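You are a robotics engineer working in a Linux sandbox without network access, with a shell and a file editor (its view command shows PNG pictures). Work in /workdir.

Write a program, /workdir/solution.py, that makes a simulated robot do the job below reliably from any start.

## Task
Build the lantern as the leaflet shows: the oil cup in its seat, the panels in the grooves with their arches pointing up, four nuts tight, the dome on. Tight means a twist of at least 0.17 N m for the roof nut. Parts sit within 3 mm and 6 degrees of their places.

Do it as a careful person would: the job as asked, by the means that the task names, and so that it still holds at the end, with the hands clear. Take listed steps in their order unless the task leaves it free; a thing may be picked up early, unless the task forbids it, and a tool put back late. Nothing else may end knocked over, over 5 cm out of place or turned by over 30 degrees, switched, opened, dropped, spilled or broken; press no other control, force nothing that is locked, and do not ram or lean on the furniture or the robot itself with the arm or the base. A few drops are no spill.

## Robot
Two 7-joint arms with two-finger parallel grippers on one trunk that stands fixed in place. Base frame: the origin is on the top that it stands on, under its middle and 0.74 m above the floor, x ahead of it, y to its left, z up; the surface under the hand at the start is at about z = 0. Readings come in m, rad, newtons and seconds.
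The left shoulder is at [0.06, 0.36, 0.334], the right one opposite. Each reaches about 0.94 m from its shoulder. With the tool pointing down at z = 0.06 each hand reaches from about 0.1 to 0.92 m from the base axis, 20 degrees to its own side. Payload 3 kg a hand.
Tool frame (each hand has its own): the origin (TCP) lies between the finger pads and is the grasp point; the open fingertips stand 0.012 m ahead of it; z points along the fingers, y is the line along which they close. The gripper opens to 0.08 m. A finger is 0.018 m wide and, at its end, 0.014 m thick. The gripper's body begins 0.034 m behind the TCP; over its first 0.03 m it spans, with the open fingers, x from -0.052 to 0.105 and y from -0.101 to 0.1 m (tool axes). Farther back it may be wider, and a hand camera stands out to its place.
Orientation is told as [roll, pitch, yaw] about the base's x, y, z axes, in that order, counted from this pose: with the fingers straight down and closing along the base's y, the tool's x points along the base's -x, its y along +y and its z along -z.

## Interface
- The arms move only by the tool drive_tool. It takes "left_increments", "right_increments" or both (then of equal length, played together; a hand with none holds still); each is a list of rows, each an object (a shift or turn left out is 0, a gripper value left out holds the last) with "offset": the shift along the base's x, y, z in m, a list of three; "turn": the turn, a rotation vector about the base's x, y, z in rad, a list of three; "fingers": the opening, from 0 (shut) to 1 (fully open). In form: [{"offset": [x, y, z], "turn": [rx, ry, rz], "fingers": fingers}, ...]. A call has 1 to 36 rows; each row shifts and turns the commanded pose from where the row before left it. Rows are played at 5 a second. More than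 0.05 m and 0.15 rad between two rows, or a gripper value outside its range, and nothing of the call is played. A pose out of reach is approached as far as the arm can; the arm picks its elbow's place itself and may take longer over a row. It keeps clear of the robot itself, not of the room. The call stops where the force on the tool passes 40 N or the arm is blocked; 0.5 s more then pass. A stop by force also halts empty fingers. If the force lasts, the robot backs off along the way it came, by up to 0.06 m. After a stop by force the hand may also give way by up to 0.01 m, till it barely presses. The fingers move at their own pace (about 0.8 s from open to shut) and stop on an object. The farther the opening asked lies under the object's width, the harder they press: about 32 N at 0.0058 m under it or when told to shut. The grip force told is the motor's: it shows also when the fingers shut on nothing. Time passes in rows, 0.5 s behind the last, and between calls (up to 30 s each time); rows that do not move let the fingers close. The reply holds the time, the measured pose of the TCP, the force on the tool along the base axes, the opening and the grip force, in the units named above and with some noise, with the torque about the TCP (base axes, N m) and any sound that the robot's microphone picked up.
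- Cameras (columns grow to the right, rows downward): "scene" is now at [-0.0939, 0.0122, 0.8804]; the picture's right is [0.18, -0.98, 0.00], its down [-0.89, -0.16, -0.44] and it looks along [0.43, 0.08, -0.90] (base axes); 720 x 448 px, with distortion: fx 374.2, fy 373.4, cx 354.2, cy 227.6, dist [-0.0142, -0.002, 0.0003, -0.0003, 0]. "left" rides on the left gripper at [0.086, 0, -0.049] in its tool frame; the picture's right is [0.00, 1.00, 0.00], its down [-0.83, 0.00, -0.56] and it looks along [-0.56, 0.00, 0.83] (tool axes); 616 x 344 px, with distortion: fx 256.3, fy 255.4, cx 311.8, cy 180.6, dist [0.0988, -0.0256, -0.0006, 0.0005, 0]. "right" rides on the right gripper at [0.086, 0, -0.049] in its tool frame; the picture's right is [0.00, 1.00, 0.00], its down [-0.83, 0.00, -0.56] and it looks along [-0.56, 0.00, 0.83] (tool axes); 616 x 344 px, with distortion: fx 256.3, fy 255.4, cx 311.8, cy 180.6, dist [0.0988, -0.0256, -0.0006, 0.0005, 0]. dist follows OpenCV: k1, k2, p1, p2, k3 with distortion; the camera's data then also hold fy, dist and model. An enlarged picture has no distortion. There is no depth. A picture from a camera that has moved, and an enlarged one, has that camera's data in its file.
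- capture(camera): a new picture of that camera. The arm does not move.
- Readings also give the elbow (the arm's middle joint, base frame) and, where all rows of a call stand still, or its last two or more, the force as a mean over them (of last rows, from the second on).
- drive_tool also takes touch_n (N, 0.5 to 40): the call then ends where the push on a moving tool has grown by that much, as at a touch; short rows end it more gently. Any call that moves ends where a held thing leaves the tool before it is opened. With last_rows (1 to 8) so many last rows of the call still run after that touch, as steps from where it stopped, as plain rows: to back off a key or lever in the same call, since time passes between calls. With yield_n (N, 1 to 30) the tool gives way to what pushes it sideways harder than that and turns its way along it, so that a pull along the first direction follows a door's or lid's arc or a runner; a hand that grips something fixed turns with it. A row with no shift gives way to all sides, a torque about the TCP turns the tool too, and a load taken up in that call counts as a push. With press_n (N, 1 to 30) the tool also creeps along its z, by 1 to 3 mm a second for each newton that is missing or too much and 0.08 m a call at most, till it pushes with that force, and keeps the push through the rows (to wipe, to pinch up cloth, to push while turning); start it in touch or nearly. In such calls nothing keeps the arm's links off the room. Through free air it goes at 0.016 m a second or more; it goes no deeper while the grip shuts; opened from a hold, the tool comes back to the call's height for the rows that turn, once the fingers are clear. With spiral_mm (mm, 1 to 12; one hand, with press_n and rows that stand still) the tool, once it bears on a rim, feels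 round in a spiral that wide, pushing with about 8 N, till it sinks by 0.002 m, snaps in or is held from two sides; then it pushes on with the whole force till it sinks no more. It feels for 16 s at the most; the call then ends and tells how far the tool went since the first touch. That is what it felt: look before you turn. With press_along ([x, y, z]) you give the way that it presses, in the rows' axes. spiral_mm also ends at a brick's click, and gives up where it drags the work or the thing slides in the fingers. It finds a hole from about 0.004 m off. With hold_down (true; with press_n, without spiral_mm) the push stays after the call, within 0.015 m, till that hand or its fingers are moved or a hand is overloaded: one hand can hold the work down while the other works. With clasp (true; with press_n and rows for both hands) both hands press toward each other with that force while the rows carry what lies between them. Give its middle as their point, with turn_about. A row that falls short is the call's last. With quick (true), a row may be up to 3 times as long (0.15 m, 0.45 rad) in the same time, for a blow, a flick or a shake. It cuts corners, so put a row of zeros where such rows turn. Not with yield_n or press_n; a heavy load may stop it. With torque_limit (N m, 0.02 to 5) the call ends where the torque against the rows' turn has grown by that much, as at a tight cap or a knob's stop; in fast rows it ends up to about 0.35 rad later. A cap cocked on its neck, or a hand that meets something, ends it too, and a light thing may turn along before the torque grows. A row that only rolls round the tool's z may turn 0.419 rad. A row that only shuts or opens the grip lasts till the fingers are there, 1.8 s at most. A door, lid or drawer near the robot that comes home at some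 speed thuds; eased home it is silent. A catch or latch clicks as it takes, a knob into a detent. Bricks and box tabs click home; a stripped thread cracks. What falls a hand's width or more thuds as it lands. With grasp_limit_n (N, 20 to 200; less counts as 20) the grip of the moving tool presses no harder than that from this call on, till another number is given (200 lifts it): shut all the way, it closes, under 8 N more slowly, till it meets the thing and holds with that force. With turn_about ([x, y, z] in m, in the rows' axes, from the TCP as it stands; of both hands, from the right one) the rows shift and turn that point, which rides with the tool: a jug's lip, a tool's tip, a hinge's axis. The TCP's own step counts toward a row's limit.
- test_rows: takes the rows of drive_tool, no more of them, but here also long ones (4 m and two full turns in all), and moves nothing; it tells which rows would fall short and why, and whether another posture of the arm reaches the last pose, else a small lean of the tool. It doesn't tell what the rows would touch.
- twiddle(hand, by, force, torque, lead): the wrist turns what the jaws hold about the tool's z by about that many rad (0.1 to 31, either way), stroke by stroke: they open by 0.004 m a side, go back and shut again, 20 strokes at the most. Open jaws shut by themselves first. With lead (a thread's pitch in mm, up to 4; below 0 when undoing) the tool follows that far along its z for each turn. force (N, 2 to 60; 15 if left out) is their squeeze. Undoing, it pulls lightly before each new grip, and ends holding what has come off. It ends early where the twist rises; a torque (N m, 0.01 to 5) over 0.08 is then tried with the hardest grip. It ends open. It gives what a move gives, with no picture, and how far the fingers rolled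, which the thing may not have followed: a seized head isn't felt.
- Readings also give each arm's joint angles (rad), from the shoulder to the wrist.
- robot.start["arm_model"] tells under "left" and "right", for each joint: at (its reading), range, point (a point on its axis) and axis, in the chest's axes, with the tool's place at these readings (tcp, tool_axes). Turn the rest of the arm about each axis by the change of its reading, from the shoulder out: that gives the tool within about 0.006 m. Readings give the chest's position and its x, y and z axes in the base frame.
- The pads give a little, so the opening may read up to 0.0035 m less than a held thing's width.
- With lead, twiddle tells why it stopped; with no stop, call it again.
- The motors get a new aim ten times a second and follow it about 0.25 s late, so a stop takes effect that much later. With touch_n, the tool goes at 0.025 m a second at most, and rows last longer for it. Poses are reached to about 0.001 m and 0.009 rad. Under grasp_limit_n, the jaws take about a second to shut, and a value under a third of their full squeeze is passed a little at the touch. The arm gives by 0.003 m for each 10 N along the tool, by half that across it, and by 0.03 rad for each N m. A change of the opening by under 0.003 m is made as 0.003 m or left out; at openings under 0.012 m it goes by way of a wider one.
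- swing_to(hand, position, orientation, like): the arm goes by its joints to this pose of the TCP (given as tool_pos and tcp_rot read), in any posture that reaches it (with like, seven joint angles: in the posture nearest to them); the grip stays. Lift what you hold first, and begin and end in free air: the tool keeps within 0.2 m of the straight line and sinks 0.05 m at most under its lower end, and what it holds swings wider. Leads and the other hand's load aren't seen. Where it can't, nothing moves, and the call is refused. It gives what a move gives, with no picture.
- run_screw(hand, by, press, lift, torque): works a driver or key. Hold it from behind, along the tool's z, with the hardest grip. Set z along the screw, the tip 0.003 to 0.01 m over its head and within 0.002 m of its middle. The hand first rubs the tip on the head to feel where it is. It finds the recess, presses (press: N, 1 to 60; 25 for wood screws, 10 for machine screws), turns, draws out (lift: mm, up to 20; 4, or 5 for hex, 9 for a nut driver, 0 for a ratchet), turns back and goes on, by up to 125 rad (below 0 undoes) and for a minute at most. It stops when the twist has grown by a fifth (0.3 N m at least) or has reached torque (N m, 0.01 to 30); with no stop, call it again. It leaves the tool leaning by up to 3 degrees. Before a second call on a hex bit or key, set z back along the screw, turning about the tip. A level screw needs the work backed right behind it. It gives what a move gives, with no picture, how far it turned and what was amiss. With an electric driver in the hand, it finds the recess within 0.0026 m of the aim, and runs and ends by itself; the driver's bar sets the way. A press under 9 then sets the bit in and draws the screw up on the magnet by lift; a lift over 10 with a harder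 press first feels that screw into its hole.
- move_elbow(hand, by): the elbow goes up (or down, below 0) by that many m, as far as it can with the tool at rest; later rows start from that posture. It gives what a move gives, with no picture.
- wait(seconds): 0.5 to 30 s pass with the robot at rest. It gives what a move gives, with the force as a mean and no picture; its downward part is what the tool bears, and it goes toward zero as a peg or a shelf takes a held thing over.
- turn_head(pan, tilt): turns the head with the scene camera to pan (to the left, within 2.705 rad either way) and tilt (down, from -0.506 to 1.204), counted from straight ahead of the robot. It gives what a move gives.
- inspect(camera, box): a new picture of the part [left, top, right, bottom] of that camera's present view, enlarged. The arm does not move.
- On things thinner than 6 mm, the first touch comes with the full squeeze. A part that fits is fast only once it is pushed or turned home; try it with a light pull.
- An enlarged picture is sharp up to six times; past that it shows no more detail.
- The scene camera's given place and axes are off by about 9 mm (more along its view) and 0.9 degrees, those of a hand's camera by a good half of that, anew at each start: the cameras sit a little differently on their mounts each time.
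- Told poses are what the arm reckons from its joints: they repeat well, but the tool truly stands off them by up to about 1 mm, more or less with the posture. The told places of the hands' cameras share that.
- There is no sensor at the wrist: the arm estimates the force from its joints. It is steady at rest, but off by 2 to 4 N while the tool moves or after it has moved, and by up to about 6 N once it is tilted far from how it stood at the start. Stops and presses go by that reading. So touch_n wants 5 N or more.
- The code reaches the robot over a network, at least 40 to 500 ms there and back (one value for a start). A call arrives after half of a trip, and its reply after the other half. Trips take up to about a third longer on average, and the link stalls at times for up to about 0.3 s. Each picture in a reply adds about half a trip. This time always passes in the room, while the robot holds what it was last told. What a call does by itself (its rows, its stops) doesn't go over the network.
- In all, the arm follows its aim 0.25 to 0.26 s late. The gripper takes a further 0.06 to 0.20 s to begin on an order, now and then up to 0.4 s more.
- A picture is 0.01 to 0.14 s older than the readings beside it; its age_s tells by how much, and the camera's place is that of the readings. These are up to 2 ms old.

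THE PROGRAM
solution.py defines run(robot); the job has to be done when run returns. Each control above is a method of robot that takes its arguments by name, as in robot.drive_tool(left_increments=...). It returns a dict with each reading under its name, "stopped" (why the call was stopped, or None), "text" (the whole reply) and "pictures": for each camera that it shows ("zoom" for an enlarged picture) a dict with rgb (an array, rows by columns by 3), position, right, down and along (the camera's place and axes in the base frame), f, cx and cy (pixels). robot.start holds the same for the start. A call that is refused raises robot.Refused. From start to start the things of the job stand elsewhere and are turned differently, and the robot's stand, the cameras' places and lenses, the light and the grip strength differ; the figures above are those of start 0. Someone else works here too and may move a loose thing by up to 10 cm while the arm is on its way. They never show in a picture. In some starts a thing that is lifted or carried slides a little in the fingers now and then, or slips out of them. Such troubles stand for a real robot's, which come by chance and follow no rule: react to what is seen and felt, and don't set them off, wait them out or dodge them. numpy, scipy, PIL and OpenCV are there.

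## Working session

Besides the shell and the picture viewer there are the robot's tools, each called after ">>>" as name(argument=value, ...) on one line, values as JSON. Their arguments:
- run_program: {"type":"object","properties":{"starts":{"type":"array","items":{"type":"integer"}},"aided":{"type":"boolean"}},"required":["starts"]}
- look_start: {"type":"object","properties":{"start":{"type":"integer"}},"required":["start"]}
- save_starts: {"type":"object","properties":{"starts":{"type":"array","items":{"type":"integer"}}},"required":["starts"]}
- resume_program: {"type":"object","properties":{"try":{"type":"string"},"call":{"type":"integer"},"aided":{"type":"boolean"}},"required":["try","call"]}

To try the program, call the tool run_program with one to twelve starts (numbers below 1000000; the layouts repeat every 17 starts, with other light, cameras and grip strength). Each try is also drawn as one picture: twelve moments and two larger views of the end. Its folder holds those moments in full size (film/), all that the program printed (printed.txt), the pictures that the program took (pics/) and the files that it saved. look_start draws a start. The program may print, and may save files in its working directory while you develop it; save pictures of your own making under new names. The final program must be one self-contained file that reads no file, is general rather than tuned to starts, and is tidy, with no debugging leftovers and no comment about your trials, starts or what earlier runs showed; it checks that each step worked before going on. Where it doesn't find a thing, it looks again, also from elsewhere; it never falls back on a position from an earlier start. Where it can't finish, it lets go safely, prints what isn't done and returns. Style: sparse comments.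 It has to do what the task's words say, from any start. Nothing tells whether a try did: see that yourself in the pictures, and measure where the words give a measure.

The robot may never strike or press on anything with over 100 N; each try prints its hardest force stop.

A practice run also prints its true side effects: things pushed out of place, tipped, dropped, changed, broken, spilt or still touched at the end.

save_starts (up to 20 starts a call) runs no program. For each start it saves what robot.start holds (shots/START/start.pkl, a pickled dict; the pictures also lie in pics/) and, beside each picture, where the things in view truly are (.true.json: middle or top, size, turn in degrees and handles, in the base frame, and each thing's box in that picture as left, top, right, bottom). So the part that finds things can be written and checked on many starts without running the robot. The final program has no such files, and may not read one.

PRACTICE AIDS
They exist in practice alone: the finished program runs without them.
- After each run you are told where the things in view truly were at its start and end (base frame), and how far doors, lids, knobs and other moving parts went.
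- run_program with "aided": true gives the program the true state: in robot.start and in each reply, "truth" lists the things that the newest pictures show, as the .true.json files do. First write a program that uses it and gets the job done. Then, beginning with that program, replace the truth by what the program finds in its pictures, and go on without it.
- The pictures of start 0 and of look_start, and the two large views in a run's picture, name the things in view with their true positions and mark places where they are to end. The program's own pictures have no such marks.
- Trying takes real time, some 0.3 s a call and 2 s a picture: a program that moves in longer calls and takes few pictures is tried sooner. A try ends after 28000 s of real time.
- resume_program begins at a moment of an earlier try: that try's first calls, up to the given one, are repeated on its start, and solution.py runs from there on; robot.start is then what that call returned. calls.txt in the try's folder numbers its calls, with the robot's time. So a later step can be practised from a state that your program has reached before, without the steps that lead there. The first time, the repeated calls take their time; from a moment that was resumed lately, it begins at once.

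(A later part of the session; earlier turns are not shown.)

```bash
cd /workdir && cat src/a_math.py src/b_shapes.py src/e_cell.py
```

```text
"""Builds the lantern: oil cup, posts, panels, roof, nuts, dome.

Poses are 4 x 4 matrices in the base frame. Parts are found and measured by fitting their
shapes to the hand cameras' pictures; arm, grasp and posture are chosen with a collision model.
"""
from collections import namedtuple
from itertools import product

import cv2
import numpy as np
from numpy.linalg import inv, norm
from scipy.sparse.csgraph import dijkstra
from scipy.spatial import ConvexHull
from scipy.spatial.distance import cdist
from scipy.spatial.transform import Rotation

MM = 0.001
DEG = np.pi / 180
SAME = np.eye(4)
FINGERS_DOWN = np.diag([-1., 1., -1., 1.])
RANDOM = np.random.default_rng(0)


class Trouble(Exception):
    """A step did not go as it should."""


def shift(x=0., y=0., z=0.):
    pose = np.eye(4)
    pose[:3, 3] = x, y, z
    return pose


def spin(x=0., y=0., z=0.):
    pose = np.eye(4)
    pose[:3, :3] = Rotation.from_rotvec([x, y, z]).as_matrix()
    return pose


def frame(position, axes):
    pose = shift(*position)
    pose[:3, :3] = Rotation.from_matrix(np.transpose(axes)).as_matrix()
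    return pose


def apply(pose, points):
    return points @ pose[:3, :3].T + pose[:3, 3]


def unit(vectors):
    return vectors / np.maximum(norm(vectors, axis=-1, keepdims=True), 1e-12)


def gap(start, goal):
    """Shift and rotation vector that lead from one pose to another."""
    turn = goal[..., :3, :3] @ np.swapaxes(start[..., :3, :3], -1, -2)
    return goal[..., :3, 3] - start[..., :3, 3], Rotation.from_matrix(turn).as_rotvec()


def heading(vector):
    return np.arctan2(vector[1], vector[0])


def tilt_of(tools):
    return np.arccos(np.clip(-tools[..., 2, 2], -1, 1))


def turns(count):
    return [spin(z=2 * np.pi * k / count) for k in range(count)]


# ---------------------------------------------------------------- shapes (given in mm)

def circle(count=24):
    angle = np.arange(count) * 2 * np.pi / count
    return np.c_[np.cos(angle), np.sin(angle)] * 2 / (1 + np.cos(np.pi / count))


def oblong(x=1., y=1., corner=0.):
    """Outline with these half widths and rounded corners."""
    steps = np.linspace(0, np.pi / 2, 5) if corner else np.zeros(1)
    signs = (1, 1), (-1, 1), (-1, -1), (1, -1)
    return np.array([(sx * (x - corner) + corner * np.cos(a), sy * (y - corner) + corner * np.sin(a))
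                     for k, (sx, sy) in enumerate(signs) for a in steps + k * np.pi / 2])


def slab(outline, low, high, place=SAME):
    return outline, [(0, low), (1, low), (1, high), (0, high)], place


def pit(outline, size, top, depth, x, y):
    return outline, [(1.2 * size, top), (size, top), (size, top - depth)], shift(x * MM, y * MM)


class Shape:
    """Edges and convex pieces of lofts: outlines scaled along a profile of (scale, z)."""

    def __init__(self, *lofts, bulk=(), rounded=False):
        edges, self.pieces = [], []
        for outline, profile, place in lofts:
            rings = apply(place, MM * np.array([np.c_[outline * s, [z] * len(outline)] for s, z in profile]))
            ahead = np.roll(rings, -1, 1)
            faces = unit(np.cross((ahead - rings)[1:] + (ahead - rings)[:-1], np.diff(rings, axis=0)))
            edges.append(np.stack([rings[1:-1], ahead[1:-1], faces[:-1], faces[1:]], 2))
            edges.append(np.stack([rings[:-1], rings[1:], faces, np.roll(faces, 1, 1)], 2))
            self.pieces += [np.vstack(rings[k:k + 2]) for k in range(len(profile) - 1)
                            if profile[k + 1][1] > profile[k][1]]
        self.edges = np.vstack([part.reshape(-1, 4, 3) for part in edges])
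        self.sharp = (np.sum(self.edges[:, 2] * self.edges[:, 3], 1) < np.cos(33 * DEG)) & (not rounded)
        self.planes = [np.unique(ConvexHull(piece).equations.round(6), axis=0) for piece in self.pieces]
        self.points = np.vstack([np.empty((0, 3)), *self.pieces])
        # Rounded boxes for collision checks: half widths, corner radius, bottom, top.
        self.bulk = MM * np.array(bulk, float).reshape(-1, 5)


CORNERS = [(-41, -41), (41, -41), (41, 41), (-41, 41)]
GROOVED = np.array([(-7, -7), (7, -7), (7, -1.8), (3.3, -1.8), (3.3, 1.8), (7, 1.8), (7, 7), (1.8, 7),
                    (1.8, 3.3), (-1.8, 3.3), (-1.8, 7), (-7, 7)])
PANE = np.array([(-35, 0), (35, 0), (37, 4), (37, 91), (-37, 91), (-37, 4)])
DIAMOND = np.array([(4, 0), (0, 4), (-4, 0), (0, -4)])
FOOT = oblong(), [(0, 0), (2.85, 0), (4.35, 1.5), (4.35, 11)], SAME
STUD = circle(16), [(3, 103), (3, 114), (2, 115), (0, 115)], SAME
SHAPES = {
    'base': Shape(slab(oblong(55, 55, 6.4), 2.5, 13),
                  (circle(), [(14.7, 13), (14.7, 18), (12.4, 18), (12.4, 13)], SAME),
                  *[pit(oblong(), 4.75, 13, 10, *corner) for corner in CORNERS],
                  bulk=[(55, 55, 7, 0, 13), (15, 15, 15, 0, 18)]),
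    'cup': Shape((circle(), [(0, 0), (8.5, 0), (10.9, 1.6), (10.9, 7.2), (18.7, 13.9), (20, 26.4), (17.7, 26.4),
                             (17, 15)], SAME), bulk=[(20, 20, 20, 0, 30)]),
    'post': Shape(FOOT, slab(GROOVED, 11, 103), STUD, bulk=[(7, 7, 0, 0, 103), (3, 3, 3, 0, 115)]),
    'post ends': Shape(FOOT, STUD),
    'piercings': Shape(*[(DIAMOND, [(1.2, 1.2), (1, 1.2), (1, -1.2), (1.2, -1.2)],
                          shift(6.06 * MM * column, 0, (80 - 8.37 * row) * MM) @ spin(x=90 * DEG))
                         for row, aside in ((6, 4), (7, 3), (8, 2), (8, 4)) for column in (-aside, aside)]),
    'panel': Shape(slab(PANE, -1.2, 1.2, spin(x=90 * DEG)), bulk=[(37, 2, 0, 0, 91)]),
    'roof': Shape(slab(oblong(55, 55, 6.4), 0, 3.2),
                  (circle(32), [(33, 3.2), (27, 9.2), (27, 17.7), (24.8, 17.7), (24.8, 9)], SAME),
                  *[pit(circle(12), 3.85, 3.2, 3, *corner) for corner in CORNERS],
                  bulk=[(55, 55, 7, 0, 3), (27, 27, 27, 0, 18)]),
    'nut': Shape((circle(), [(0, 0), (8.6, 0), (8.6, 3), (12.3, 5), (12.2, 17), (4.7, 25), (4.7, 28),
                             (0.5, 34), (0, 34)], SAME), bulk=[(12.5, 12.5, 12.5, 0, 33.5)], rounded=True),
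    'dome': Shape((circle(), [(0, 0), (23, 0), (23, 7), (27.3, 7), (27.3, 9), (25, 10.5), (27.9, 18), (28.6, 23),
                              (27.6, 28.5), (20.8, 40), (17.4, 44), (5, 52.5), (5, 54), (7.5, 57), (7.5, 66), (2, 70),
                              (0.6, 78), (0, 78)], SAME),
                  bulk=[(28.5, 28.5, 28.5, 0, 45), (8, 8, 8, 0, 78)], rounded=True),
    'post rack': Shape(slab(oblong(100, 25), 0, 17), bulk=[(100, 25, 0, 0, 17)]),
    'panel rack': Shape(slab(oblong(50, 75), 0, 22), bulk=[(50, 75, 0, 0, 22)]),
    'leaflet': Shape(slab(np.array([(0, 0), (193, 0), (96.5, 265)]), 0, 420, spin(x=90 * DEG))),
    'finger': Shape(slab(oblong(9.5, 7.5), -8, 12, shift(y=7 * MM)), slab(oblong(11, 11), -36, -8, shift(y=17 * MM))),
}
RACKED = {'post rack': ('post', [shift(x * MM, 0, 6 * MM) for x in (-78, -26, 26, 78)]),
          'panel rack': ('panel', [shift(0, y * MM, 6 * MM) for y in (-60, -20, 20, 60)])}
# Where the parts belong in the base's frame.
PLACES = {'cup': [shift(z=13 * MM) @ yaw for yaw in turns(24)],
          'post': [side @ shift(-41 * MM, -41 * MM, 2 * MM) for side in turns(4)],
          'panel': [side @ shift(0, -41 * MM, 13 * MM) @ flip for side in turns(4) for flip in turns(2)],
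          'roof': [shift(z=105 * MM) @ yaw for yaw in turns(4)],
          'nut': [side @ shift(-41 * MM, -41 * MM, 108 * MM) @ yaw for side in turns(4) for yaw in turns(24)],
          'dome': [shift(z=116 * MM) @ yaw for yaw in turns(24)]}
LEANS = np.array([spin(x, y) for x, y in product(np.linspace(-0.24, 0.24, 25), repeat=2)])
GROOVE_TOPS = MM * np.array([(5, 0, 103), (0, 5, 103)])
NOTCH_EDGES = MM * np.array([[(4.3, y, 103), (6.4, y, 103)] for y in (-1.8, 1.8)])
LANTERN = 0.055, 0.055, 0, 0, 0.145
ROUND = 'cup', 'nut', 'dome'


def grounded(kind, pose):
    """The same attitude of a part, standing on the table over the origin."""
    points = apply(pose, SHAPES[kind].points)
    return shift(*-(points.min(0) + points.max(0))[:2] / 2, -points[:, 2].min()) @ pose


# The attitudes that a part can rest in on the table; the first is the one it is laid down in.
RESTS = {kind: [grounded(kind, spin(y=tilt * DEG) @ spin(z=(kind == 'panel') * np.pi / 2)) for tilt in tilts]
         for kind, tilts in (('cup', (84, 0, 180)), ('post', (90, 0)), ('panel', (90,)), ('roof', (0, 180, 160)),
                             ('nut', (93, 0, 123)), ('dome', (100, 0)))}
LYING = {kind: rests[0] for kind, rests in RESTS.items() if kind != 'roof'}
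# The turns about its axis after which a part is taken for the same.
SPINS = {'post': turns(4), 'panel': turns(2), 'roof': turns(4), **dict.fromkeys(ROUND, turns(24))}
# What tells a part's head from its foot, and the turns that leave the rest of it much the same.
MARKS = {'post': ('post ends', [shift(z=0.057) @ spin(y=angle) @ shift(z=-0.057) for angle in (0, np.pi)]),
         'panel': ('piercings', [shift(z=0.0455) @ spin(y=angle) @ shift(z=-0.0455) for angle in (0, np.pi)])}
# Edges of a pad of the open hand in the tool frame; they tell how the camera sits on its mount.
PAD_EDGES = MM * np.array([
    (7.8, 49.5, 11.6, 7.5, 41.1, 11.7), (9.8, 49.1, 8, 9.7, 49.2, -3),
    (9.2, 47.6, -5.5, -1.8, 47.7, -5.5), (-2.5, 40, 12.8, -6.3, 39.9, 11.7),
    (-7.5, 39.9, 9.6, -8.1, 40, 6.2), (-7.7, 39.8, 0.6, -7.7, 39.9, -4.4),
    (-7.6, 47.5, -5.1, -7.5, 42, -5)]).reshape(-1, 2, 3)


class Thing:
    """A part. Its place is relative to what holds it: a rack, the base, an arm, or nothing."""

    def __init__(self, kind, place=SAME, holder=None):
        self.kind, self.shape, self.load, self.holder = kind, SHAPES[kind], [], None
        self.attach(holder, place)
        if kind in RACKED:
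            content, slots = RACKED[kind]
            for slot in slots:
                Thing(content, slot, self)

    @property
    def pose(self):
        return self.place if self.holder is None else self.holder.pose @ self.place

    def attach(self, holder, place):
        if self.holder is not None:
            self.holder.load.remove(self)
        if holder is not None:
            holder.load.append(self)
        self.holder, self.place = holder, place

    def move(self, pose):
        self.place = pose if self.holder is None else inv(self.holder.pose) @ pose

    def boxes(self):
        return [(self.pose, box) for box in self.shape.bulk]

    def family(self):
        return [self] + [member for thing in self.load for member in thing.family()]


def upright(thing):
    return thing.pose[2, 2] > 0.95


def lying(thing, rest):
    """The pose of a part, turned about its axis till it lies as a rest pose does."""
    pose, up = thing.pose, rest[2, :3]
    spins = [spin(z=heading(pose[2]) - heading(up))] if thing.kind in ROUND else SPINS[thing.kind]
    return max((pose @ turn for turn in spins), key=lambda pose: pose[2, :3] @ up)


def levelled(pose, rest):
    """The rest pose on the table under a pose that is nearly in it."""
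    spot = pose @ inv(rest)
    return shift(*spot[:2, 3]) @ spin(z=heading(spot[:3, 0])) @ rest


def squared(place):
    """A place in the tool frame, corrected so that the part's faces lie flat on the pads."""
    normal = place[:3, np.abs(place[1, :3]).argmax()]
    place = spin(*np.cross(normal * np.sign(normal[1]), [0, 1, 0])) @ place
    return shift(y=-place[1, 3]) @ place


def resting(thing):
    """The rest pose on the table that a part is nearly in, if any."""
    for rest in RESTS[thing.kind]:
        pose = lying(thing, rest) if abs(rest[2, 2]) < 0.99 else thing.pose
        way, turn = gap(pose, levelled(pose, rest))
        if norm(way) < 0.004 and norm(turn) < 0.12:
            return levelled(pose, rest)


def vacant(places, holder, thing):
    """Those of a holder's places that no other thing of this kind takes."""
    others = [other for other in holder.load if other.kind == thing.kind and other is not thing]
    return [place for place in places if all(norm((place - other.place)[:2, 3]) > 0.02 for other in others)]


def cloud(things):
    return np.vstack([apply(thing.pose, thing.shape.points) for thing in things])


def box_gaps(points, pose, box):
    """How far points lie beside and over or under a rounded box."""
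    x, y, corner, low, high = box
    a, b, c = (pose[:3, :3].T @ (points - pose[:3, 3]).reshape(-1, 3).T).reshape(3, *points.shape[:-1])
    side = np.hypot(np.maximum(abs(a) - (x - corner), 0), np.maximum(abs(b) - (y - corner), 0)) - corner
    return np.maximum(side, 0), np.maximum(np.maximum(low - c, c - high), 0)


def distance(points, boxes):
    nearest = np.full(points.shape[:-1], np.inf)
    for pose, box in boxes:
        nearest = np.minimum(nearest, np.hypot(*box_gaps(points, pose, box)))
    return nearest


def height(points, boxes):
    """Height of the table, or of the upright boxes, at these places."""
    tops = np.zeros(points.shape[:-1])
    for pose, box in boxes:
        if pose[2, 2] > 0.95:
            tops = np.maximum(tops, (box_gaps(points, pose, box)[0] == 0) * (pose[2, 3] + box[4]))
    return tops


# ---------------------------------------------------------------- the room

ROLLS = -np.pi / 2, 0, -np.pi, np.pi / 2, -2.4, -0.8


class Cell:
    """The robot, the room round it and the parts on the table."""

    def __init__(self, robot):
        self.robot, self.readings = robot, dict(robot.start)
        self.arms = [Arm(name, self) for name in ('left', 'right')]
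        self.columns = [(shift(*arm.chain.points[1, :2]), (radius, radius, radius, 0, top))
                        for arm in self.arms for radius, top in ((0.096, 0.22), (0.101, 0.152))]
        self.fixtures, self.leaflet = [], []
        self.grid = np.stack(np.meshgrid(np.arange(0, 1.1, 0.005), np.arange(-1.2, 1.2, 0.005), 0), -1)[:, :, 0]
        self.bare = np.zeros(self.grid.shape[:2], bool)
        self.things, self.missing = [], []

    def call(self, name, **arguments):
        try:
            reply = getattr(self.robot, name)(**arguments)
        except self.robot.Refused as refusal:
            raise Trouble(f'{name} was refused: {refusal}')
        self.readings.update(reply)
        return reply

    def other(self, arm):
        return self.arms[arm is self.arms[0]]

    def standing(self):
        """All parts whose place is known and that are not in a hand."""
        return [member for thing in self.things if thing.holder is None and thing not in self.missing
                for member in thing.family()]

    def known(self):
        return self.standing() + [thing for arm in self.arms for thing in arm.load]

    def boxes(self, spare=()):
        return self.fixtures + [box for thing in self.standing() if thing not in spare for box in thing.boxes()]

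    def survey(self, things):
        """Raises both arms, calibrates their cameras, maps the room and finds the things."""
        self.things, self.missing = list(things), list(things)
        lift = [{'offset': [-0.01, 0, 0.04]}] * 3
        self.call('drive_tool', left_increments=lift, right_increments=lift)
        for arm in self.arms:
            arm.swing(REST)
        for arm in self.arms:
            arm.calibrate()
        for roll in (0, -np.pi / 2):
            for arm in self.arms:
                arm.park(roll)
                view = arm.look()
                pixels = view.project(self.grid)
                seen = view.shows(pixels) & (norm(self.grid - view.pose[:3, 3], axis=2) < 1.25)
                columns, rows = pixels[seen].round().astype(int).T
                if not roll:
                    x, y, _ = self.grid[seen].T
                    arm.wood = view.wood = np.median(view.tints()[rows, columns][(x < 0.45) & (abs(y) < 0.45)], 0)
                self.bare[seen] |= grow(grow(np.logical_or(*view.masks()), -2), 2)[rows, columns]
                self.scan(arm, view)
        self.map_room()
        if self.missing:
            self.find()

    def map_room(self):
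        """Puts walls at the table's far and left edges, and the leaflet where the table is covered."""
        _, labels, stats, _ = cv2.connectedComponentsWithStats(grow(self.bare, -4).astype(np.uint8))
        table = grow(labels == 1 + np.argmax(stats[1:, 4]), 4)
        xs, ys = self.grid[0, :, 0], self.grid[:, 0, 1]
        self.far, (self.right, self.left) = xs[table.sum(0) > 40].max(), ys[table.sum(1) > 40][[0, -1]]
        self.fixtures = [(shift(self.far + 0.995), (1, 3, 0, -1, 3)), (shift(y=self.left + 1), (3, 1, 0, -1, 3)),
                         (shift(-0.01), (0.06, 0.05, 0.05, 0, 0.9)), (SAME, (0.07, 0.07, 0.07, 0, 0.03))]
        x, y = self.grid[..., 0], self.grid[..., 1]
        covered = ~table & (x > 0.3) & (x < self.far - 0.02) & (y > self.right + 0.02) & (y < self.left - 0.03)
        count, labels, stats, _ = cv2.connectedComponentsWithStats(grow(covered, -5).astype(np.uint8))
        if count > 1:
            covered &= grow(labels == 1 + np.argmax(stats[1:, 4]), 10)
            rows = np.flatnonzero(covered.sum(1) > 3)
            front = np.c_[xs[covered[rows].argmax(1)], ys[rows]]
            near = front[front[:, 1] > front[-1, 1] - 0.3].astype(np.float32)
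            dx, dy, x0, y0 = cv2.fitLine(near, cv2.DIST_L1, 0, 1e-3, 1e-3).ravel()
            corner = shift(x0 + (front[-1, 1] - y0) * dx / dy, front[-1, 1]) @ spin(z=-np.arctan(dx / dy))
            self.leaflet = [Thing('leaflet', corner)]
            self.fixtures += [(corner @ shift(0.097, -0.22), (0.102 - 0.024 * k, 0.228, 0, 0, 0.068 * (k + 1)))
                              for k in range(4)]

    def scan(self, arm, view):
        """Looks closely at each blob of the view that no known part explains."""
        for bounds, middle, area in list(view.blobs(self.known())):
            spot = view.ground(middle, 0.015)
            remote = spot[0] < 0 or norm(spot - view.pose[:3, 3]) > 1.1
            if remote or not self.missing or not view.shows(bounds, 1).all():
                continue
            corners = np.stack(np.meshgrid(*bounds.T), -1).reshape(-1, 2)
            close = arm.look(view.ground(corners, 0.015), 0.025)
            aim = close.project(spot)
            for _ in range(3):
                blobs = [blob for blob in close.blobs(self.known()) if close.shows(blob[0], 1).all()]
                found = blobs and self.missing and close.identify(
                    min(blobs, key=lambda blob: norm(blob[1] - aim))[1], self.missing, self.known())
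                if not found:
                    break
                thing, pose = found
                thing.move(pose)
                self.missing.remove(thing)

    def overviews(self, rolls):
        for roll in rolls:
            for arm in self.arms:
                self.other(arm).park()
                arm.park(roll)
                yield arm, arm.look()

    def find(self):
        """Looks from above, all round, for the things that are missing."""
        for arm, view in self.overviews(ROLLS):
            self.scan(arm, view)
            if not self.missing:
                return

    def clues(self, thing):
        """Places to look for a part at: unexplained blobs, where it was last, where it may be hidden."""
        last = cloud([thing]).mean(0)
        for rolls in (ROLLS[:2], ROLLS[2:]):
            spots = [view.ground(middle, 0.01) for _, view in self.overviews(rolls)
                     for _, middle, _ in view.blobs(self.known() + self.leaflet)]
            spots = [spot for spot in spots if 0 < spot[0] < self.far and self.right < spot[1] < self.left]
            yield from sorted(spots, key=lambda spot: norm(spot - last))[:3]
            yield last
        yield from (other.pose[:3, 3] for other in self.things if other.load or other.kind in RACKED)

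    def look_round(self, spot):
        """Up to three views of a place from different sides."""
        top = height(np.r_[spot[:2], 0] + np.insert(0.04 * circle(8), 2, 0, 1), self.boxes()).max().clip(0, 0.15)
        spot = np.r_[spot[:2], 0.02 + top / 2]
        stances = [spin(y=tilt) @ FINGERS_DOWN @ shift(0.56 * far - 0.086, 0, 0.049 - 0.83 * far)
                   for far, tilt in ((0.3, 0), (0.37, 0), (0.33, -0.4))]
        poses = np.array([shift(*spot) @ yaw @ stance for stance in stances for yaw in turns(12)])
        sides, tours = unit(poses[:, :2, 0]), []
        for arm in self.arms:
            costs, postures = arm.rate(poses[:, None], 0.08, least=0.03)
            costs, tour = np.minimum(2 * costs + 0.3 * (np.arange(36) // 12), 20), []
            for _ in range(3):
                tour.append((costs.min(), postures[costs.argmin()]))
                costs = costs + 4 * np.maximum(sides @ sides[costs.argmin()], 0) ** 2
            tours.append((sum(cost for cost, _ in tour), arm, [posture for cost, posture in tour if cost < 20]))
        _, arm, postures = min(tours, key=lambda tour: tour[0])
        self.other(arm).park()
        views = []
        for posture in sorted(postures, key=lambda posture: posture[6]):
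            try:
                arm.travel(posture)
                views.append(arm.look(spot + np.outer([-1, 1], [0, 0, top / 2]), 0.09))
            except Trouble:
                arm.barred.append(arm.chain.tool(posture))
        return views
```

```bash
cd /workdir && ls runs/056_start200/pics | wc -l && ls runs/056_start200/pics | sed -n '1,400p' | grep png | tr '\n' ' ' | cut -c1-2500; cat show.py
```

```text
266
000_left.png 000_right.png 000_scene.png 006_zoom.png 008_zoom.png 009_zoom.png 010_zoom.png 011_zoom.png 013_zoom.png 014_zoom.png 015_zoom.png 016_zoom.png 017_zoom.png 019_zoom.png 021_zoom.png 022_zoom.png 023_zoom.png 024_zoom.png 027_zoom.png 032_zoom.png 035_zoom.png 047_zoom.png 053_zoom.png 059_zoom.png 061_zoom.png 073_zoom.png 079_zoom.png 083_zoom.png 085_zoom.png 096_zoom.png 102_zoom.png 106_zoom.png 108_zoom.png 119_zoom.png 125_zoom.png 129_zoom.png 131_zoom.png 142_zoom.png 148_zoom.png 152_zoom.png 154_zoom.png 173_zoom.png 176_zoom.png 179_zoom.png 181_zoom.png 185_zoom.png 187_zoom.png 189_zoom.png 203_zoom.png 206_zoom.png 210_zoom.png 212_zoom.png 215_zoom.png 217_zoom.png 219_zoom.png 233_zoom.png 236_zoom.png 239_zoom.png 241_zoom.png 245_zoom.png 247_zoom.png 249_zoom.png 264_zoom.png 267_zoom.png 270_zoom.png 272_zoom.png 274_zoom.png 276_zoom.png 279_zoom.png 291_zoom.png 294_zoom.png 297_zoom.png 300_zoom.png 302_zoom.png 304_zoom.png 306_zoom.png 318_zoom.png 321_zoom.png 324_zoom.png 327_zoom.png 329_zoom.png 331_zoom.png 333_zoom.png 335_zoom.png 338_zoom.png 347_zoom.png 352_zoom.png 364_zoom.png 367_zoom.png 370_zoom.png 372_zoom.png 374_zoom.png 376_zoom.png 378_zoom.png 391_zoom.png 394_zoom.png 397_zoom.png 399_zoom.png 401_zoom.png 404_zoom.png 406_zoom.png 418_zoom.png 421_zoom.png 424_zoom.png 426_zoom.png 428_zoom.png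 430_zoom.png 432_zoom.png 444_zoom.png 447_zoom.png 450_zoom.png 452_zoom.png 455_zoom.png 457_zoom.png 460_zoom.png 462_zoom.png 464_zoom.png 475_zoom.png 481_zoom.png 493_zoom.png 496_zoom.png 499_zoom.png 501_zoom.png 505_zoom.png 507_zoom.png 509_zoom.png 520_zoom.png 524_zoom.png 527_zoom.png 529_zoom.png 531_zoom.png 533_zoom.png 535_zoom.png 
import sys,pickle,cv2,numpy as np
run=sys.argv[1]; ids=[int(a) for a in sys.argv[3:]]; cols=int(sys.argv[2]); f=open(run+'/views.pkl','rb'); ims={}; k=3/cols if cols<3 else 1
C=[(255,0,0),(0,255,0),(0,255,255),(255,0,255)]; n={}
while 1:
    try: e=pickle.load(f)
    except Exception: break
    if e.get('id') in ids:
        im=cv2.imdecode(e['pic']['rgb'],1); im=cv2.resize((255*(im/255)**.85).astype(np.uint8),None,fx=k,fy=k,interpolation=cv2.INTER_CUBIC); cv2.putText(im,str(e['id']),(3,14),0,.5,(255,255,0)); ims[e['id']]=im; n[e['id']]=0
    if e.get('fit') in ims:
        for u in e['dots']: cv2.circle(ims[e['fit']],tuple(((u+.5)*k*16-8).astype(int)),11,C[n[e['fit']]%4],-1,cv2.LINE_AA,4)
        n[e['fit']]+=1
L=[ims[i] for i in ids if i in ims]; L+=[L[0]*0]*(-len(L)%cols)
cv2.imwrite('v/a.png',np.vstack([np.hstack(L[i:i+cols]) for i in range(0,len(L),cols)])[...,::-1])
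```

```bash
cd /workdir && cat > pics.py <<'E'
import sys,cv2,numpy as np
run=sys.argv[1]; cols=int(sys.argv[2]); L=[]
for a in sys.argv[3:]:
    im=cv2.imread(f'{run}/pics/{int(a):03d}_zoom.png'); im=cv2.resize(im,(462,258),interpolation=cv2.INTER_AREA); cv2.putText(im,a,(3,14),0,.5,(0,255,255)); L.append(im)
L+=[L[0]*0]*(-len(L)%cols)
cv2.imwrite('v/a.png',np.vstack([np.hstack(L[i:i+cols]) for i in range(0,len(L),cols)]))
E
python3 pics.py runs/056_start200 4 142 148 152 154 185 187 189 215 217 219 245 247 249 505 507 509
```

```text
(no output)
```

View /workdir/v/a.png

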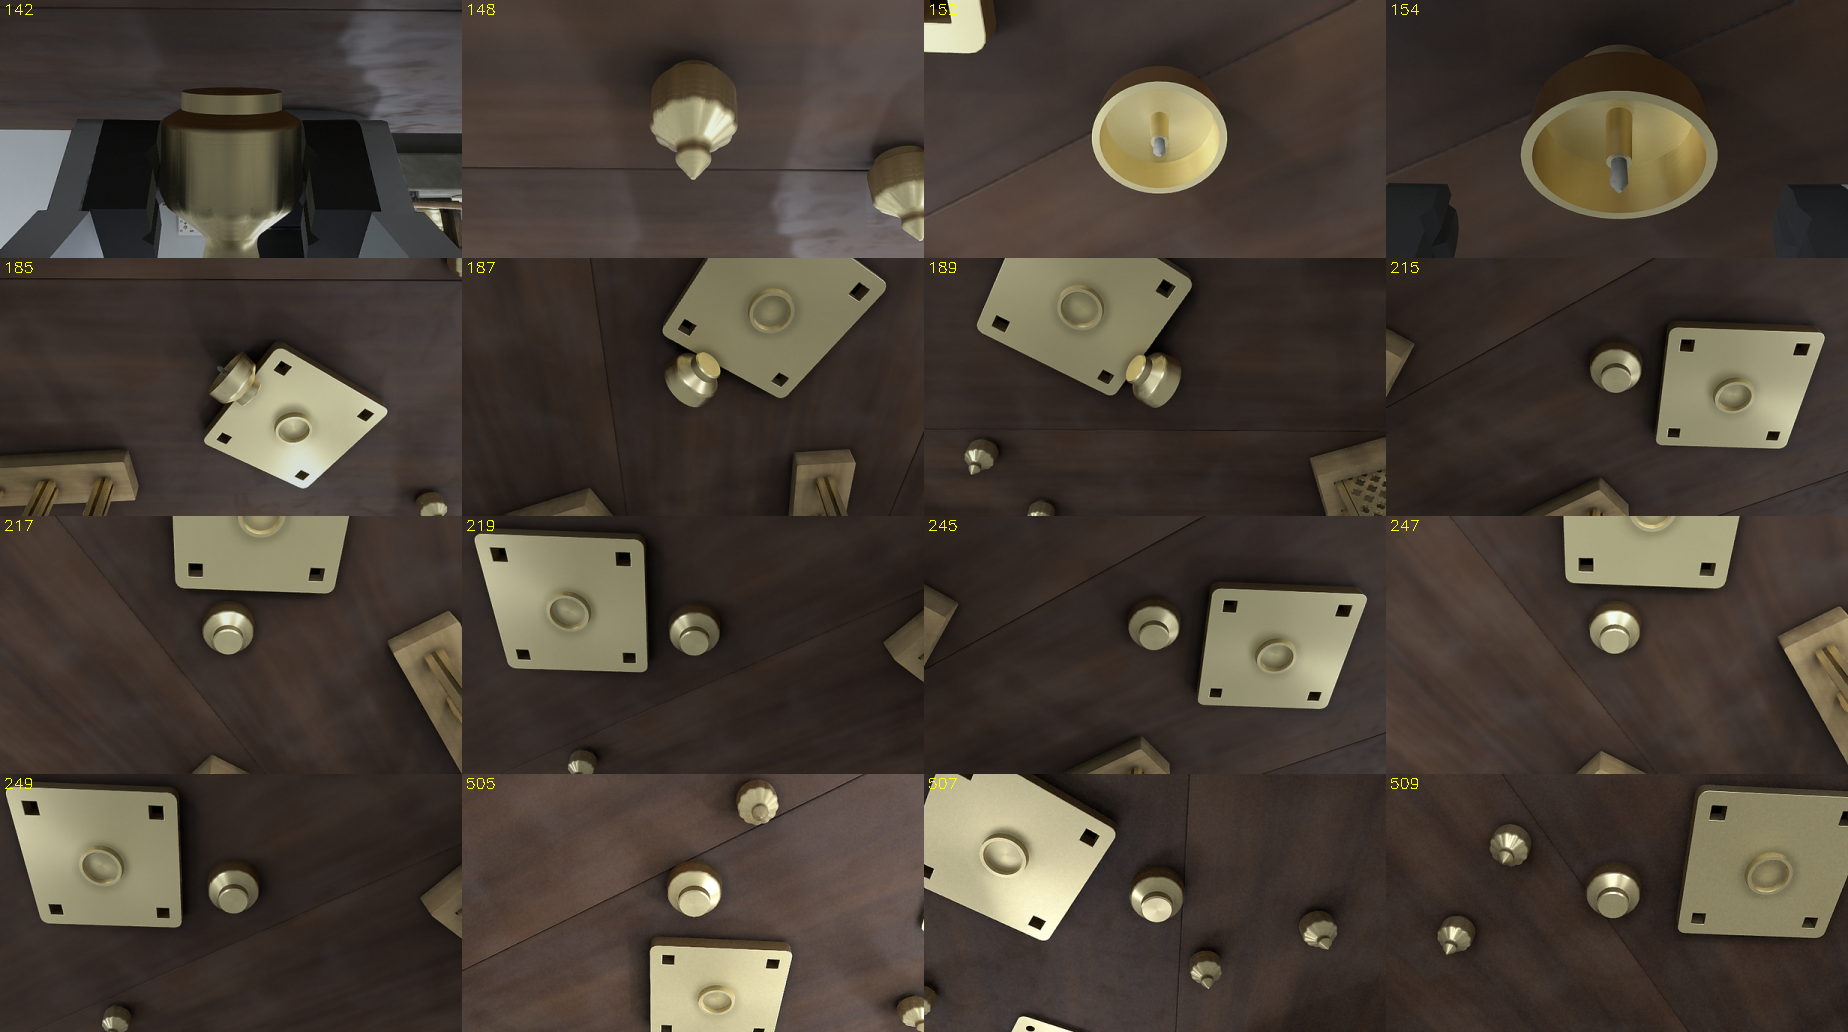

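```bash
cd /workdir && cat src/c_vision.py
```

```text
# ---------------------------------------------------------------- vision

def blur(image, sigma):
    return cv2.GaussianBlur(image, (0, 0), sigma)


def grow(mask, pixels):
    size = 2 * int(abs(pixels)) + 1
    disc = cv2.getStructuringElement(cv2.MORPH_ELLIPSE, (size, size))
    return (cv2.dilate if pixels > 0 else cv2.erode)(mask.astype(np.uint8), disc) > 0


def spread_over(sizes, count):
    """Even samples of pieces of these sizes: each one's piece, and how far along it it lies."""
    marks = (np.arange(count) + 0.5) * sizes.sum() / max(count, 1)
    index, part = np.divmod(np.interp(marks, np.r_[0, np.cumsum(sizes)], np.arange(len(sizes) + 1)), 1)
    return index.astype(int), part


class View:
    """An enlarged (and so undistorted) picture with the pose of its camera."""

    def __init__(self, picture, pose):
        self.pose, self.focal = pose, picture['f']
        self.centre = np.array([picture['cx'], picture['cy']]) - 0.5
        self.size = np.array(picture['rgb'].shape[1::-1])
        self.rgb = picture['rgb'].astype(np.float32)
        self.image = np.sqrt(blur(self.rgb, 0.8) + 8)
        self.fingers, self.wood, self.grains = [], np.zeros(2), {}

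    def project(self, points):
        local = (points - self.pose[:3, 3]) @ self.pose[:3, :3]
        return local[..., :2] / np.maximum(local[..., 2:], 0.01) * self.focal + self.centre

    def ground(self, pixels, z=0.):
        rays = np.insert((pixels - self.centre) / self.focal, 2, 1, -1) @ self.pose[:3, :3].T
        return self.pose[:3, 3] + rays * (z - self.pose[2, 3]) / np.minimum(rays[..., 2:], -1e-3)

    def shows(self, pixels, border=4):
        return np.all((pixels > border) & (pixels < self.size - 1 - border), -1)

    def scale(self, point):
        """Pixels to the metre at that point."""
        return self.focal / max((point - self.pose[:3, 3]) @ self.pose[:3, 2], 0.01)

    def outline(self, things, scale=1., pad=0):
        """Mask of what the things cover."""
        mask = np.zeros(np.round(self.size[::-1] * scale).astype(int) + 2 * pad, np.uint8)
        for thing in things:
            pose = thing.pose
            for piece in thing.shape.pieces:
                pixels = (np.clip(self.project(apply(pose, piece)), -5000, 5000) + 0.5) * scale - 0.5 + pad
                cv2.fillConvexPoly(mask, cv2.convexHull((8 * pixels).astype(np.int32)), 1, shift=3)
        return mask > 0

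    def tints(self):
        level = np.log(blur(self.rgb, 1.) + 10)
        return level[..., :2] - level[..., 1:]

    def masks(self):
        """Where the picture shows brass or pale wood, and where the dark table."""
        red, yellow = np.moveaxis(self.tints() - self.wood, 2, 0)
        brass = yellow - 0.8 * red > 0.13
        brass &= yellow > 0
        glint = self.rgb.min(2) > 200
        brass |= glint & grow(brass, 6)
        return brass, ~brass & (red > -0.13)

    def grain(self, sigma):
        """Direction of the picture's edges as cosine and sine of twice the angle."""
        if not self.grains:
            dx, dy = (cv2.Sobel(self.image, -1, *order, scale=1 / 8) for order in ((1, 0), (0, 1)))
            xx, yy, xy = (dx * dx).mean(2), (dy * dy).mean(2), (dx * dy).mean(2)
            self.grains[0] = np.dstack([xx - yy, 2 * xy]) / (xx + yy + 0.04)[..., None]
        if sigma not in self.grains:
            self.grains[sigma] = blur(self.grains[0], sigma)
        return self.grains[sigma]

    def hidden(self, points, things):
        eye, hidden = self.pose[:3, 3], np.zeros(len(points), bool)
        for thing in things + self.fingers:
            back = inv(thing.pose)
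            start, rays = apply(back, eye), (points - eye) @ back[:3, :3].T
            for planes in thing.shape.planes:
                slope = rays @ planes[:, :3].T
                cut = -(planes[:, :3] @ start + planes[:, 3] + 0.15 * MM) / np.where(slope == 0, 1e-12, slope)
                hidden |= np.where(slope < 0, cut, 0).max(1) < np.where(slope >= 0, cut, 1).min(1)
        return hidden

    def contour(self, things, others=(), count=500):
        """Points on the visible edges of the things, and the edges' directions."""
        ends = []
        for thing in things:
            pose, edges = thing.pose, thing.shape.edges
            sight = apply(inv(pose), self.pose[:3, 3]) - edges[:, 0]
            front = np.einsum('ekd,ed->ek', edges[:, 2:], sight) > 0
            ends.append(apply(pose, edges[np.where(thing.shape.sharp, front.any(1), front.sum(1) == 1), :2]))
        points, ways = self.dots(np.vstack(ends), 4 * count)
        seen = np.flatnonzero(~self.hidden(points, list(things) + list(others)))
        seen = seen[::len(seen) // count + 1]
        return points[seen], ways[seen]

    def dots(self, ends, count):
        lengths = norm(np.diff(self.project(ends), axis=1)[:, 0], axis=1).clip(1e-6, 2000)
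        index, part = spread_over(lengths, int(lengths.sum() / 2.5))
        start, end = ends[index].swapaxes(0, 1)
        points = start + part[:, None] * (end - start)
        keep = np.flatnonzero(self.shows(self.project(points)))
        keep = keep[::len(keep) // count + 1]
        return points[keep], unit(end - start)[keep]

    def motion(self, points, ways, axes, spread):
        """Pixels, edge normals and how the pixels move with each of the six freedoms."""
        pixels, local = self.project(points), apply(inv(axes), points)
        moves = [np.tile(axis, (len(points), 1)) for axis in np.eye(3)] + [np.cross(axis, local) for axis in np.eye(3)]
        rates = [(self.project(points + 1e-5 * move @ axes[:3, :3].T) - pixels) * 1e5 for move in moves]
        normals = unit(self.project(points + 1e-5 * ways) - pixels) @ [[0, -1], [1, 0]]
        return pixels, normals, np.stack(rates, 2) * spread

    def search(self, pixels, normals, rates):
        """The move within the spread that lays most of the contour on edges of its direction."""
        pixels, normals, rates = (part[::len(pixels) // 200 + 1] for part in (pixels, normals, rates))
        twice = np.c_[normals[:, 0] ** 2 - normals[:, 1] ** 2, 2 * normals.prod(1)].astype(np.float32)
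        span = np.sqrt(np.mean(np.einsum('nd,ndk->nk', normals, rates) ** 2, 0)) + 1e-9
        moves = np.vstack([np.zeros(6), RANDOM.uniform(-1, 1, (2500, 6))])
        for sigma in (6, 3, 1.5, 1):
            if sigma > 1 and sigma > span.max() / 4:
                continue
            for _ in range(2):
                spots = (pixels + (moves @ rates.reshape(-1, 6).T).reshape(len(moves), -1, 2)).astype(np.float32)
                score = np.einsum('mnd,nd->m', cv2.remap(self.grain(sigma), spots, None, cv2.INTER_LINEAR), twice)
                best = moves[np.argsort(-score * (1 - 0.02 * np.sum(moves ** 2, 1)))[:40]]
                jitter = RANDOM.normal(size=(800, 6)) * np.minimum(0.7 * sigma / span, 0.3)
                moves = np.vstack([best, np.clip(np.tile(best, (20, 1)) + jitter, -1, 1)])
        return moves[0]

    def snap(self, pixels, normals, window):
        """Distance along each normal to the picture's edge, and that edge's weight."""
        steps = np.arange(-window - 1, window + 1.1, 0.5)
        line = pixels[:, None] + steps[:, None] * normals[:, None]
        side = (normals @ [[0, 1], [-1, 0]])[:, None]
        values = sum(cv2.remap(self.image, (line + k * side).astype(np.float32), None, cv2.INTER_LINEAR,
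                               borderMode=cv2.BORDER_REPLICATE) for k in (-1.5, 0, 1.5)) / 3
        slope = np.sqrt(np.mean((values[:, 2:] - values[:, :-2]) ** 2, 2))
        before, here, after = slope[:, :-2], slope[:, 1:-1], slope[:, 2:]
        peaks = here * ((here >= before) & (here >= after))
        at = np.arange(len(pixels)), np.argmax(peaks * np.exp(-(steps[2:-2] / window) ** 2), 1)
        fine = (before - after)[at] / np.minimum((before + after - 2 * here)[at], -1e-6)
        return steps[2:-2][at[1]] + 0.25 * np.clip(fine, -1, 1), peaks[at] ** 2 / (peaks[at] ** 2 + 0.02)

    def align(self, points, ways, axes, spread, search=True):
        """The move that lays a contour on the picture, and the share of it that finds an edge.

        The spread bounds the shifts along and the turns about the given axes.
        """
        if len(points) < 30:
            return SAME, 0.
        state = self.search(*self.motion(points, ways, axes, spread)) if search else np.zeros(6)
        grain = max(1., 0.15 * MM * self.scale(points.mean(0)))
        for window in (3, 3, 2, 2, 2, 0):
            move = axes @ shift(*(state * spread)[:3]) @ spin(*(state * spread)[3:]) @ inv(axes)
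            if window:
                pixels, normals, rates = self.motion(apply(move, points), ways @ move[:3, :3].T, axes, spread)
                error, weight = self.snap(pixels, normals, window * grain)
                weight = weight * self.shows(pixels) * np.exp(-(error / (0.7 * window * grain)) ** 2)
                rows = np.einsum('nd,ndk->nk', normals, rates)
                prior = 20 * grain ** 2
                state = state + np.linalg.solve(rows.T * weight @ rows + prior * np.eye(6),
                                                rows.T @ (weight * error) - prior * state)
        return move, float(weight.mean())

    def fit(self, thing, axes, spread, others=()):
        """Moves the thing to where the picture shows it; tells how well it fits there."""
        things = [member for member in thing.family() if member is thing or thing.kind != 'panel rack']
        others = [other for other in {*others, *thing.family()} if other not in things]
        for search in (True, False):
            move, support = self.align(*self.contour(things, others), axes, np.array(spread), search)
            thing.move(move @ thing.pose)
            axes = move @ axes
        return support

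    def evidence(self, known):
        """1 where the picture shows a part that is not a known one, -1 where the table, else 0."""
        brass, table = self.masks()
        margin = 2 + 0.003 * self.scale(self.ground(self.size / 2))
        return (brass & ~grow(self.outline(known), margin)) - table.astype(np.float32) * ~self.outline(self.fingers)

    def blobs(self, known):
        """Bounds, middle and size in square metres of the unexplained things on the table."""
        evidence = self.evidence(known)
        count, labels, stats, middles = cv2.connectedComponentsWithStats(grow(evidence > 0, 1).astype(np.uint8))
        for label in 1 + np.argsort(-stats[1:, 4]):
            area = stats[label, 4] / self.scale(self.ground(middles[label], 0.015)) ** 2
            around = grow(labels == label, 6) & ~grow(labels == label, 2) if area > 2e-4 else None
            if around is not None and np.mean(evidence[around] < 0) > 0.35:
                yield np.array([stats[label, :2], stats[label, :2] + stats[label, 2:4]]), middles[label], area

    def match(self, thing, middle, evidence, scale, pad):
        """Slides a thing over the table to where its outline covers the most of a blob."""
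        centre = cloud(thing.family()).mean(0)
        for _ in range(2):
            step = self.ground(middle, centre[2]) - centre
            thing.move(shift(*step) @ thing.pose)
            centre = centre + step
            mask = self.outline(thing.family(), scale, pad)
            left, top, width, height = cv2.boundingRect(grow(mask, 3).astype(np.uint8))
            if not mask.any():
                return -np.inf
            stencil = (1.5 * mask - 0.5 * grow(mask, 3))[top:top + height, left:left + width]
            score = cv2.matchTemplate(evidence, stencil.astype(np.float32), cv2.TM_CCORR)
            rows, columns = np.indices(score.shape)
            score[np.hypot(rows - top, columns - left) > 40] = -np.inf
            _, best, _, (column, row) = cv2.minMaxLoc(score)
            middle = middle + np.array([column - left, row - top]) / scale
        thing.move(shift(*(self.ground(middle, centre[2]) - centre)) @ thing.pose)
        return best

    def identify(self, middle, wanted, known):
        """Which of the wanted things a blob shows best, and its pose; None if it shows none."""
        evidence, pad = self.evidence(known), 40
        scale = min(1., 550 / self.scale(self.ground(middle, 0.015)))
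        small = np.pad(cv2.resize(evidence, None, fx=scale, fy=scale, interpolation=cv2.INTER_AREA), pad)
        found = []
        for thing in {thing.kind: thing for thing in wanted}.values():
            before = thing.pose
            for rest in [SAME] * (thing.kind not in MARKS) + [LYING['nut']] * (thing.kind == 'nut'):
                tried, period = [], 360 if thing.load or rest is not SAME else 90 * (thing.kind not in ROUND)
                for yaw in np.arange(0, period or 1, 15):
                    thing.move(spin(z=yaw * DEG) @ rest)
                    tried.append((self.match(thing, middle, small, scale, pad), thing.pose))
                for _, pose in sorted(tried, key=lambda pair: -pair[0])[:2]:
                    thing.move(pose)
                    mask = self.outline(thing.family())
                    whole = self.shows(self.project(cloud(thing.family())), -15).all()
                    if whole and evidence[mask].sum() > 0.4 * mask.sum():
                        axes = shift(*cloud([thing]).mean(0))
                        support = self.fit(thing, axes, [0.008, 0.008, 0, 0, 0, 0.25 * bool(period)], known)
                        mask = self.outline(thing.family())
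                        around = evidence[grow(mask, 5 / scale) & ~grow(mask, 2 / scale)]
                        merit = support * evidence[mask].mean() * np.mean(around <= 0)
                        found.append((merit * np.sqrt(mask.sum()) * (merit > 0.33), thing, thing.pose))
            thing.move(before)
        self.found = found  # dev
        best = max(found, key=lambda entry: entry[0], default=(0,))
        return best[1:] if best[0] > 0 else None


class Search:
    """Finds a fallen part, however it lies, in several views of one place."""

    def __init__(self, views, thing, known):
        self.views, self.thing, self.known, self.maps = views, thing, known, []
        shape = thing.shape
        self.middle = (shape.points.min(0) + shape.points.max(0)) / 2
        lengths = norm(shape.edges[:, 1] - shape.edges[:, 0], axis=1)
        index, part = spread_over(lengths, 400 if thing.kind in ROUND else 80)
        edges, self.sharp = shape.edges[index].astype(np.float32), shape.sharp[index]
        self.points = (edges[:, 0] + part[:, None] * (edges[:, 1] - edges[:, 0]) - self.middle).astype(np.float32)
        self.ways, self.normals = unit(edges[:, 1] - edges[:, 0]), edges[:, 2:]
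        hull = ConvexHull(shape.points)
        corners = shape.points[hull.simplices] - self.middle
        index, _ = spread_over(norm(np.cross(*(corners[:, 1:] - corners[:, :1]).swapaxes(0, 1)), axis=1), 120)
        self.skin = np.einsum('nk,nkd->nd', RANDOM.dirichlet([1, 1, 1], len(index)), corners[index]).astype(np.float32)
        self.facing = hull.equations[index, :3].astype(np.float32)
        for view in views:
            pixels = 0.004 * view.scale(view.ground(view.size / 2))
            explained = np.zeros(view.size[::-1], bool)
            explained[tuple(view.project(view.contour(known, count=4000)[0]).round().astype(int).T[::-1])] = True
            explained = grow(explained, 0.3 * pixels + 1) | grow(view.outline(view.fingers), pixels)
            evidence, (brass, _) = view.evidence(known), view.masks()
            body = np.minimum(1.5 * evidence, -0.5 * ~(brass | view.outline(known + view.fingers)))
            body[grow(grow(evidence > 0, 0.6 * pixels), -0.6 * pixels)] = 1
            self.maps.append((np.dstack([view.grain(0) * ~explained[..., None], body]).astype(np.float32), explained))

    def score(self, axes, middles, sigma):
        """How well edges and body agree with the pictures, blurred by sigma, for many poses."""
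        total, some = 0, slice(None, None, 1 + 2 * (sigma > 0.0045 and len(self.points) > 100))
        for view, (image, _) in zip(self.views, self.maps):
            pixels = max(1., sigma * view.scale(middles.mean(0)))
            turn = (axes.swapaxes(1, 2) @ view.pose[:3, :3]).astype(np.float32)
            place = ((middles - view.pose[:3, 3]) @ view.pose[:3, :3]).astype(np.float32)[:, None]

            def sample(points, layers, outside=0):
                local = points @ turn + place
                flat = local[..., :2] / np.maximum(local[..., 2:], 0.01)
                spots = (flat * view.focal + view.centre).astype(np.float32)
                return flat, cv2.remap(layers, spots, None, cv2.INTER_LINEAR, borderValue=outside)

            points = self.points[some]
            flat, values = sample(points, blur(image[..., :2], pixels) * np.float32(0.8 * pixels))
            ways = self.ways[some] @ turn
            dx, dy = np.moveaxis(ways[..., :2] - flat * ways[..., 2:], 2, 0)
            eye = -(place @ turn.swapaxes(1, 2))[:, 0]
            a, b = (eye @ normal.T > np.sum(normal * points, 1) for normal in self.normals[some].swapaxes(0, 1))
            length = np.hypot(dx, dy) + 1e-6
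            seen = np.where(self.sharp[some], a | b, a ^ b) * length
            agree = ((dy * dy - dx * dx) * values[..., 0] - 2 * dx * dy * values[..., 1]) / length ** 2
            total += np.sum(seen * agree.clip(-1, 1), 1) / (seen.sum(1) + 1)
            covered = sample(self.skin, blur(image[..., 2], 0.6 * pixels), -0.5)[1]
            total += 2 * np.mean(covered * np.abs(unit(eye) @ self.facing.T), 1)
        return total

    def likeliest(self, poses):
        return poses[self.score(poses[:, :3, :3], (poses @ shift(*self.middle))[:, :3, 3], 0.002).argmax()]

    def likely_spots(self, spot, count, doubt):
        """Places near the spot where the views show something new, or, with the weight doubt, can't tell."""
        spots = np.r_[spot[:2], 0] + RANDOM.normal(0, 0.06, (60000, 3))
        spots[:, 2], weights = abs(spots[:, 2]), 1e-9
        for view, (image, _) in zip(self.views, self.maps):
            pixels = view.project(spots)
            columns, rows = np.clip(pixels, 0, view.size - 1).astype(int).T
            weights *= np.interp(image[rows, columns, 2], [-1, 0, 1], [0.003, doubt, 1]) * (0.02 + view.shows(pixels))
        return RANDOM.choice(spots, count, p=weights / weights.sum()) + RANDOM.normal(0, 0.004, (count, 3))

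    def scatter(self, middles, boxes):
        """Random ways to lie at these places, on the table or on other things."""
        count, rests = len(middles), np.array(RESTS[self.thing.kind])[:, :3, :3]
        spreads = RANDOM.choice([0, 0.1, 0.3, 1.2], count)[:, None]
        yaws = Rotation.from_rotvec(RANDOM.uniform(0, 2 * np.pi, (count, 1)) * [0, 0, 1])
        leans = Rotation.from_rotvec(spreads * RANDOM.normal(size=(count, 3)))
        axes = (yaws * leans).as_matrix() @ RANDOM.choice(rests, count)
        points = self.skin[::3] @ axes.swapaxes(1, 2) + middles[:, None]
        rises = height(points, boxes) - points[..., 2]
        lowest = rises[np.arange(count), points[..., 2].argmin(1)]
        return axes, middles + np.outer(np.where(np.arange(count) % 2, lowest, rises.max(1)), [0, 0, 1])

    def candidates(self, spot, boxes):
        """A few distinct poses that fit the pictures."""
        found, levers = [], np.sqrt(np.sum(self.points ** 2, 1)[:, None] - self.points ** 2).max(0)
        for doubt in (0.01, 0.1, 1):
            axes, middles = self.scatter(self.likely_spots(spot, 12000, doubt), boxes)
            for sigma in MM * np.array([6, 5, 4, 3, 2.5, 2, 1.5, 1.2, 1, 0.8]):
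                sunk = np.maximum(-(self.points @ axes[:, 2].T + middles[:, 2]).min(0) - 0.002, 0)
                order = np.argsort(100 * sunk - self.score(axes, middles, sigma))
                niches = np.c_[middles / 0.012, 1.5 * axes[:, :, 2]].round()[order]
                best = order[np.sort(np.unique(niches, axis=0, return_index=True)[1])[:int(1.5e4 * sigma)]]
                leaders = [frame(middles[k], axes[k].T) @ shift(*-self.middle) for k in best[:4]]
                best = np.tile(np.r_[best, order[:15]], (30, 1))
                steps = sigma * RANDOM.normal(size=(*best.shape, 6)) * RANDOM.uniform(0.2, 1.5, (*best.shape, 1))
                steps[0] = 0
                best, steps = best.ravel(), steps.reshape(-1, 6)
                axes = axes[best] @ Rotation.from_rotvec(steps[:, 3:] / levers).as_matrix()
                middles = middles[best] + steps[:, :3]
            found += leaders
        return found

    def merit(self, pose, play):
        """Fits the part within this play of a pose; tells how well the pictures show it there."""
        thing, turn = self.thing, play / np.abs(self.points).max()
        thing.move(pose)
        for view in self.views * 2:
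            spread = np.array([play] * 3 + [turn] * 2 + [turn * (thing.kind not in ROUND)])
            axes = thing.pose @ shift(*self.middle)
            move, _ = view.align(*view.contour([thing], self.known, 250), axes, spread, False)
            thing.move(move @ thing.pose)
        weights, covered, union = [np.zeros(60)], 0, 30
        for view, (image, explained) in zip(self.views, self.maps):
            points, ways = view.contour([thing], self.known, 2000)
            if len(points):
                pixels, normals, _ = view.motion(points, ways, SAME, np.zeros(6))
                error, weight = view.snap(pixels, normals, 2)
                fresh = ~explained[tuple(pixels.round().astype(int).T[::-1])]
                weights.append((weight * np.exp(-(error / 1.5) ** 2))[fresh])
                mask = view.outline([thing])
                near = grow(mask, 0.008 * view.scale(thing.pose[:3, 3]))
                covered += image[..., 2][mask].sum()
                union += np.sum(mask | near & (image[..., 2] > 0))
        self.parts = np.concatenate(weights).mean(), covered / union  # dev
        return np.concatenate(weights).mean() + 0.5 * covered / union + 0.1 * (resting(thing) is not None)


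def turn_right_way(views, thing, known):
    """Swaps head and foot of a post or panel if its marks say so; tells whether they did."""
    kind, flips = MARKS[thing.kind]
    others, votes = [*{*known, thing}], np.array([0.02, 0])
    for (k, flip), view in product(enumerate(flips), views):
        marks = Thing(kind, thing.pose @ flip)
        points, ways = view.contour([marks], others)
        support = view.align(points, ways, marks.pose, MM * np.array([0.5, 0.5, 1, 0, 0, 0]))[1]
        votes[k] += (support - 0.33) * np.clip(len(points) / 70 - 0.5, 0, 1)
    thing.move(thing.pose @ flips[votes.argmax()])
    print('votes', votes.round(2))  # dev
    return votes.argmax() > 0


def find_grooves(view, post):
    """Turns a post by quarters till its grooves lie as the notches in its top; tells whether it had to."""
    votes = np.zeros(4)
    for k, side in enumerate(turns(4)):
        points, ways = view.dots(apply(post.pose @ side, NOTCH_EDGES), 100)
        seen = ~view.hidden(points, [post])
        if seen.sum() > 0.6 * len(points):
            pixels, normals, _ = view.motion(points[seen], ways[seen], SAME, np.zeros(6))
            votes[k] = np.mean(view.snap(pixels, normals, max(1.5, 0.5 * MM * view.scale(points[0])))[1] ** 5) - 0.6
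    quarter = np.argmax(votes + np.roll(votes, -1) + [0.1, 0, 0, 0])
    post.move(post.pose @ turns(4)[quarter])
    return quarter > 0
```

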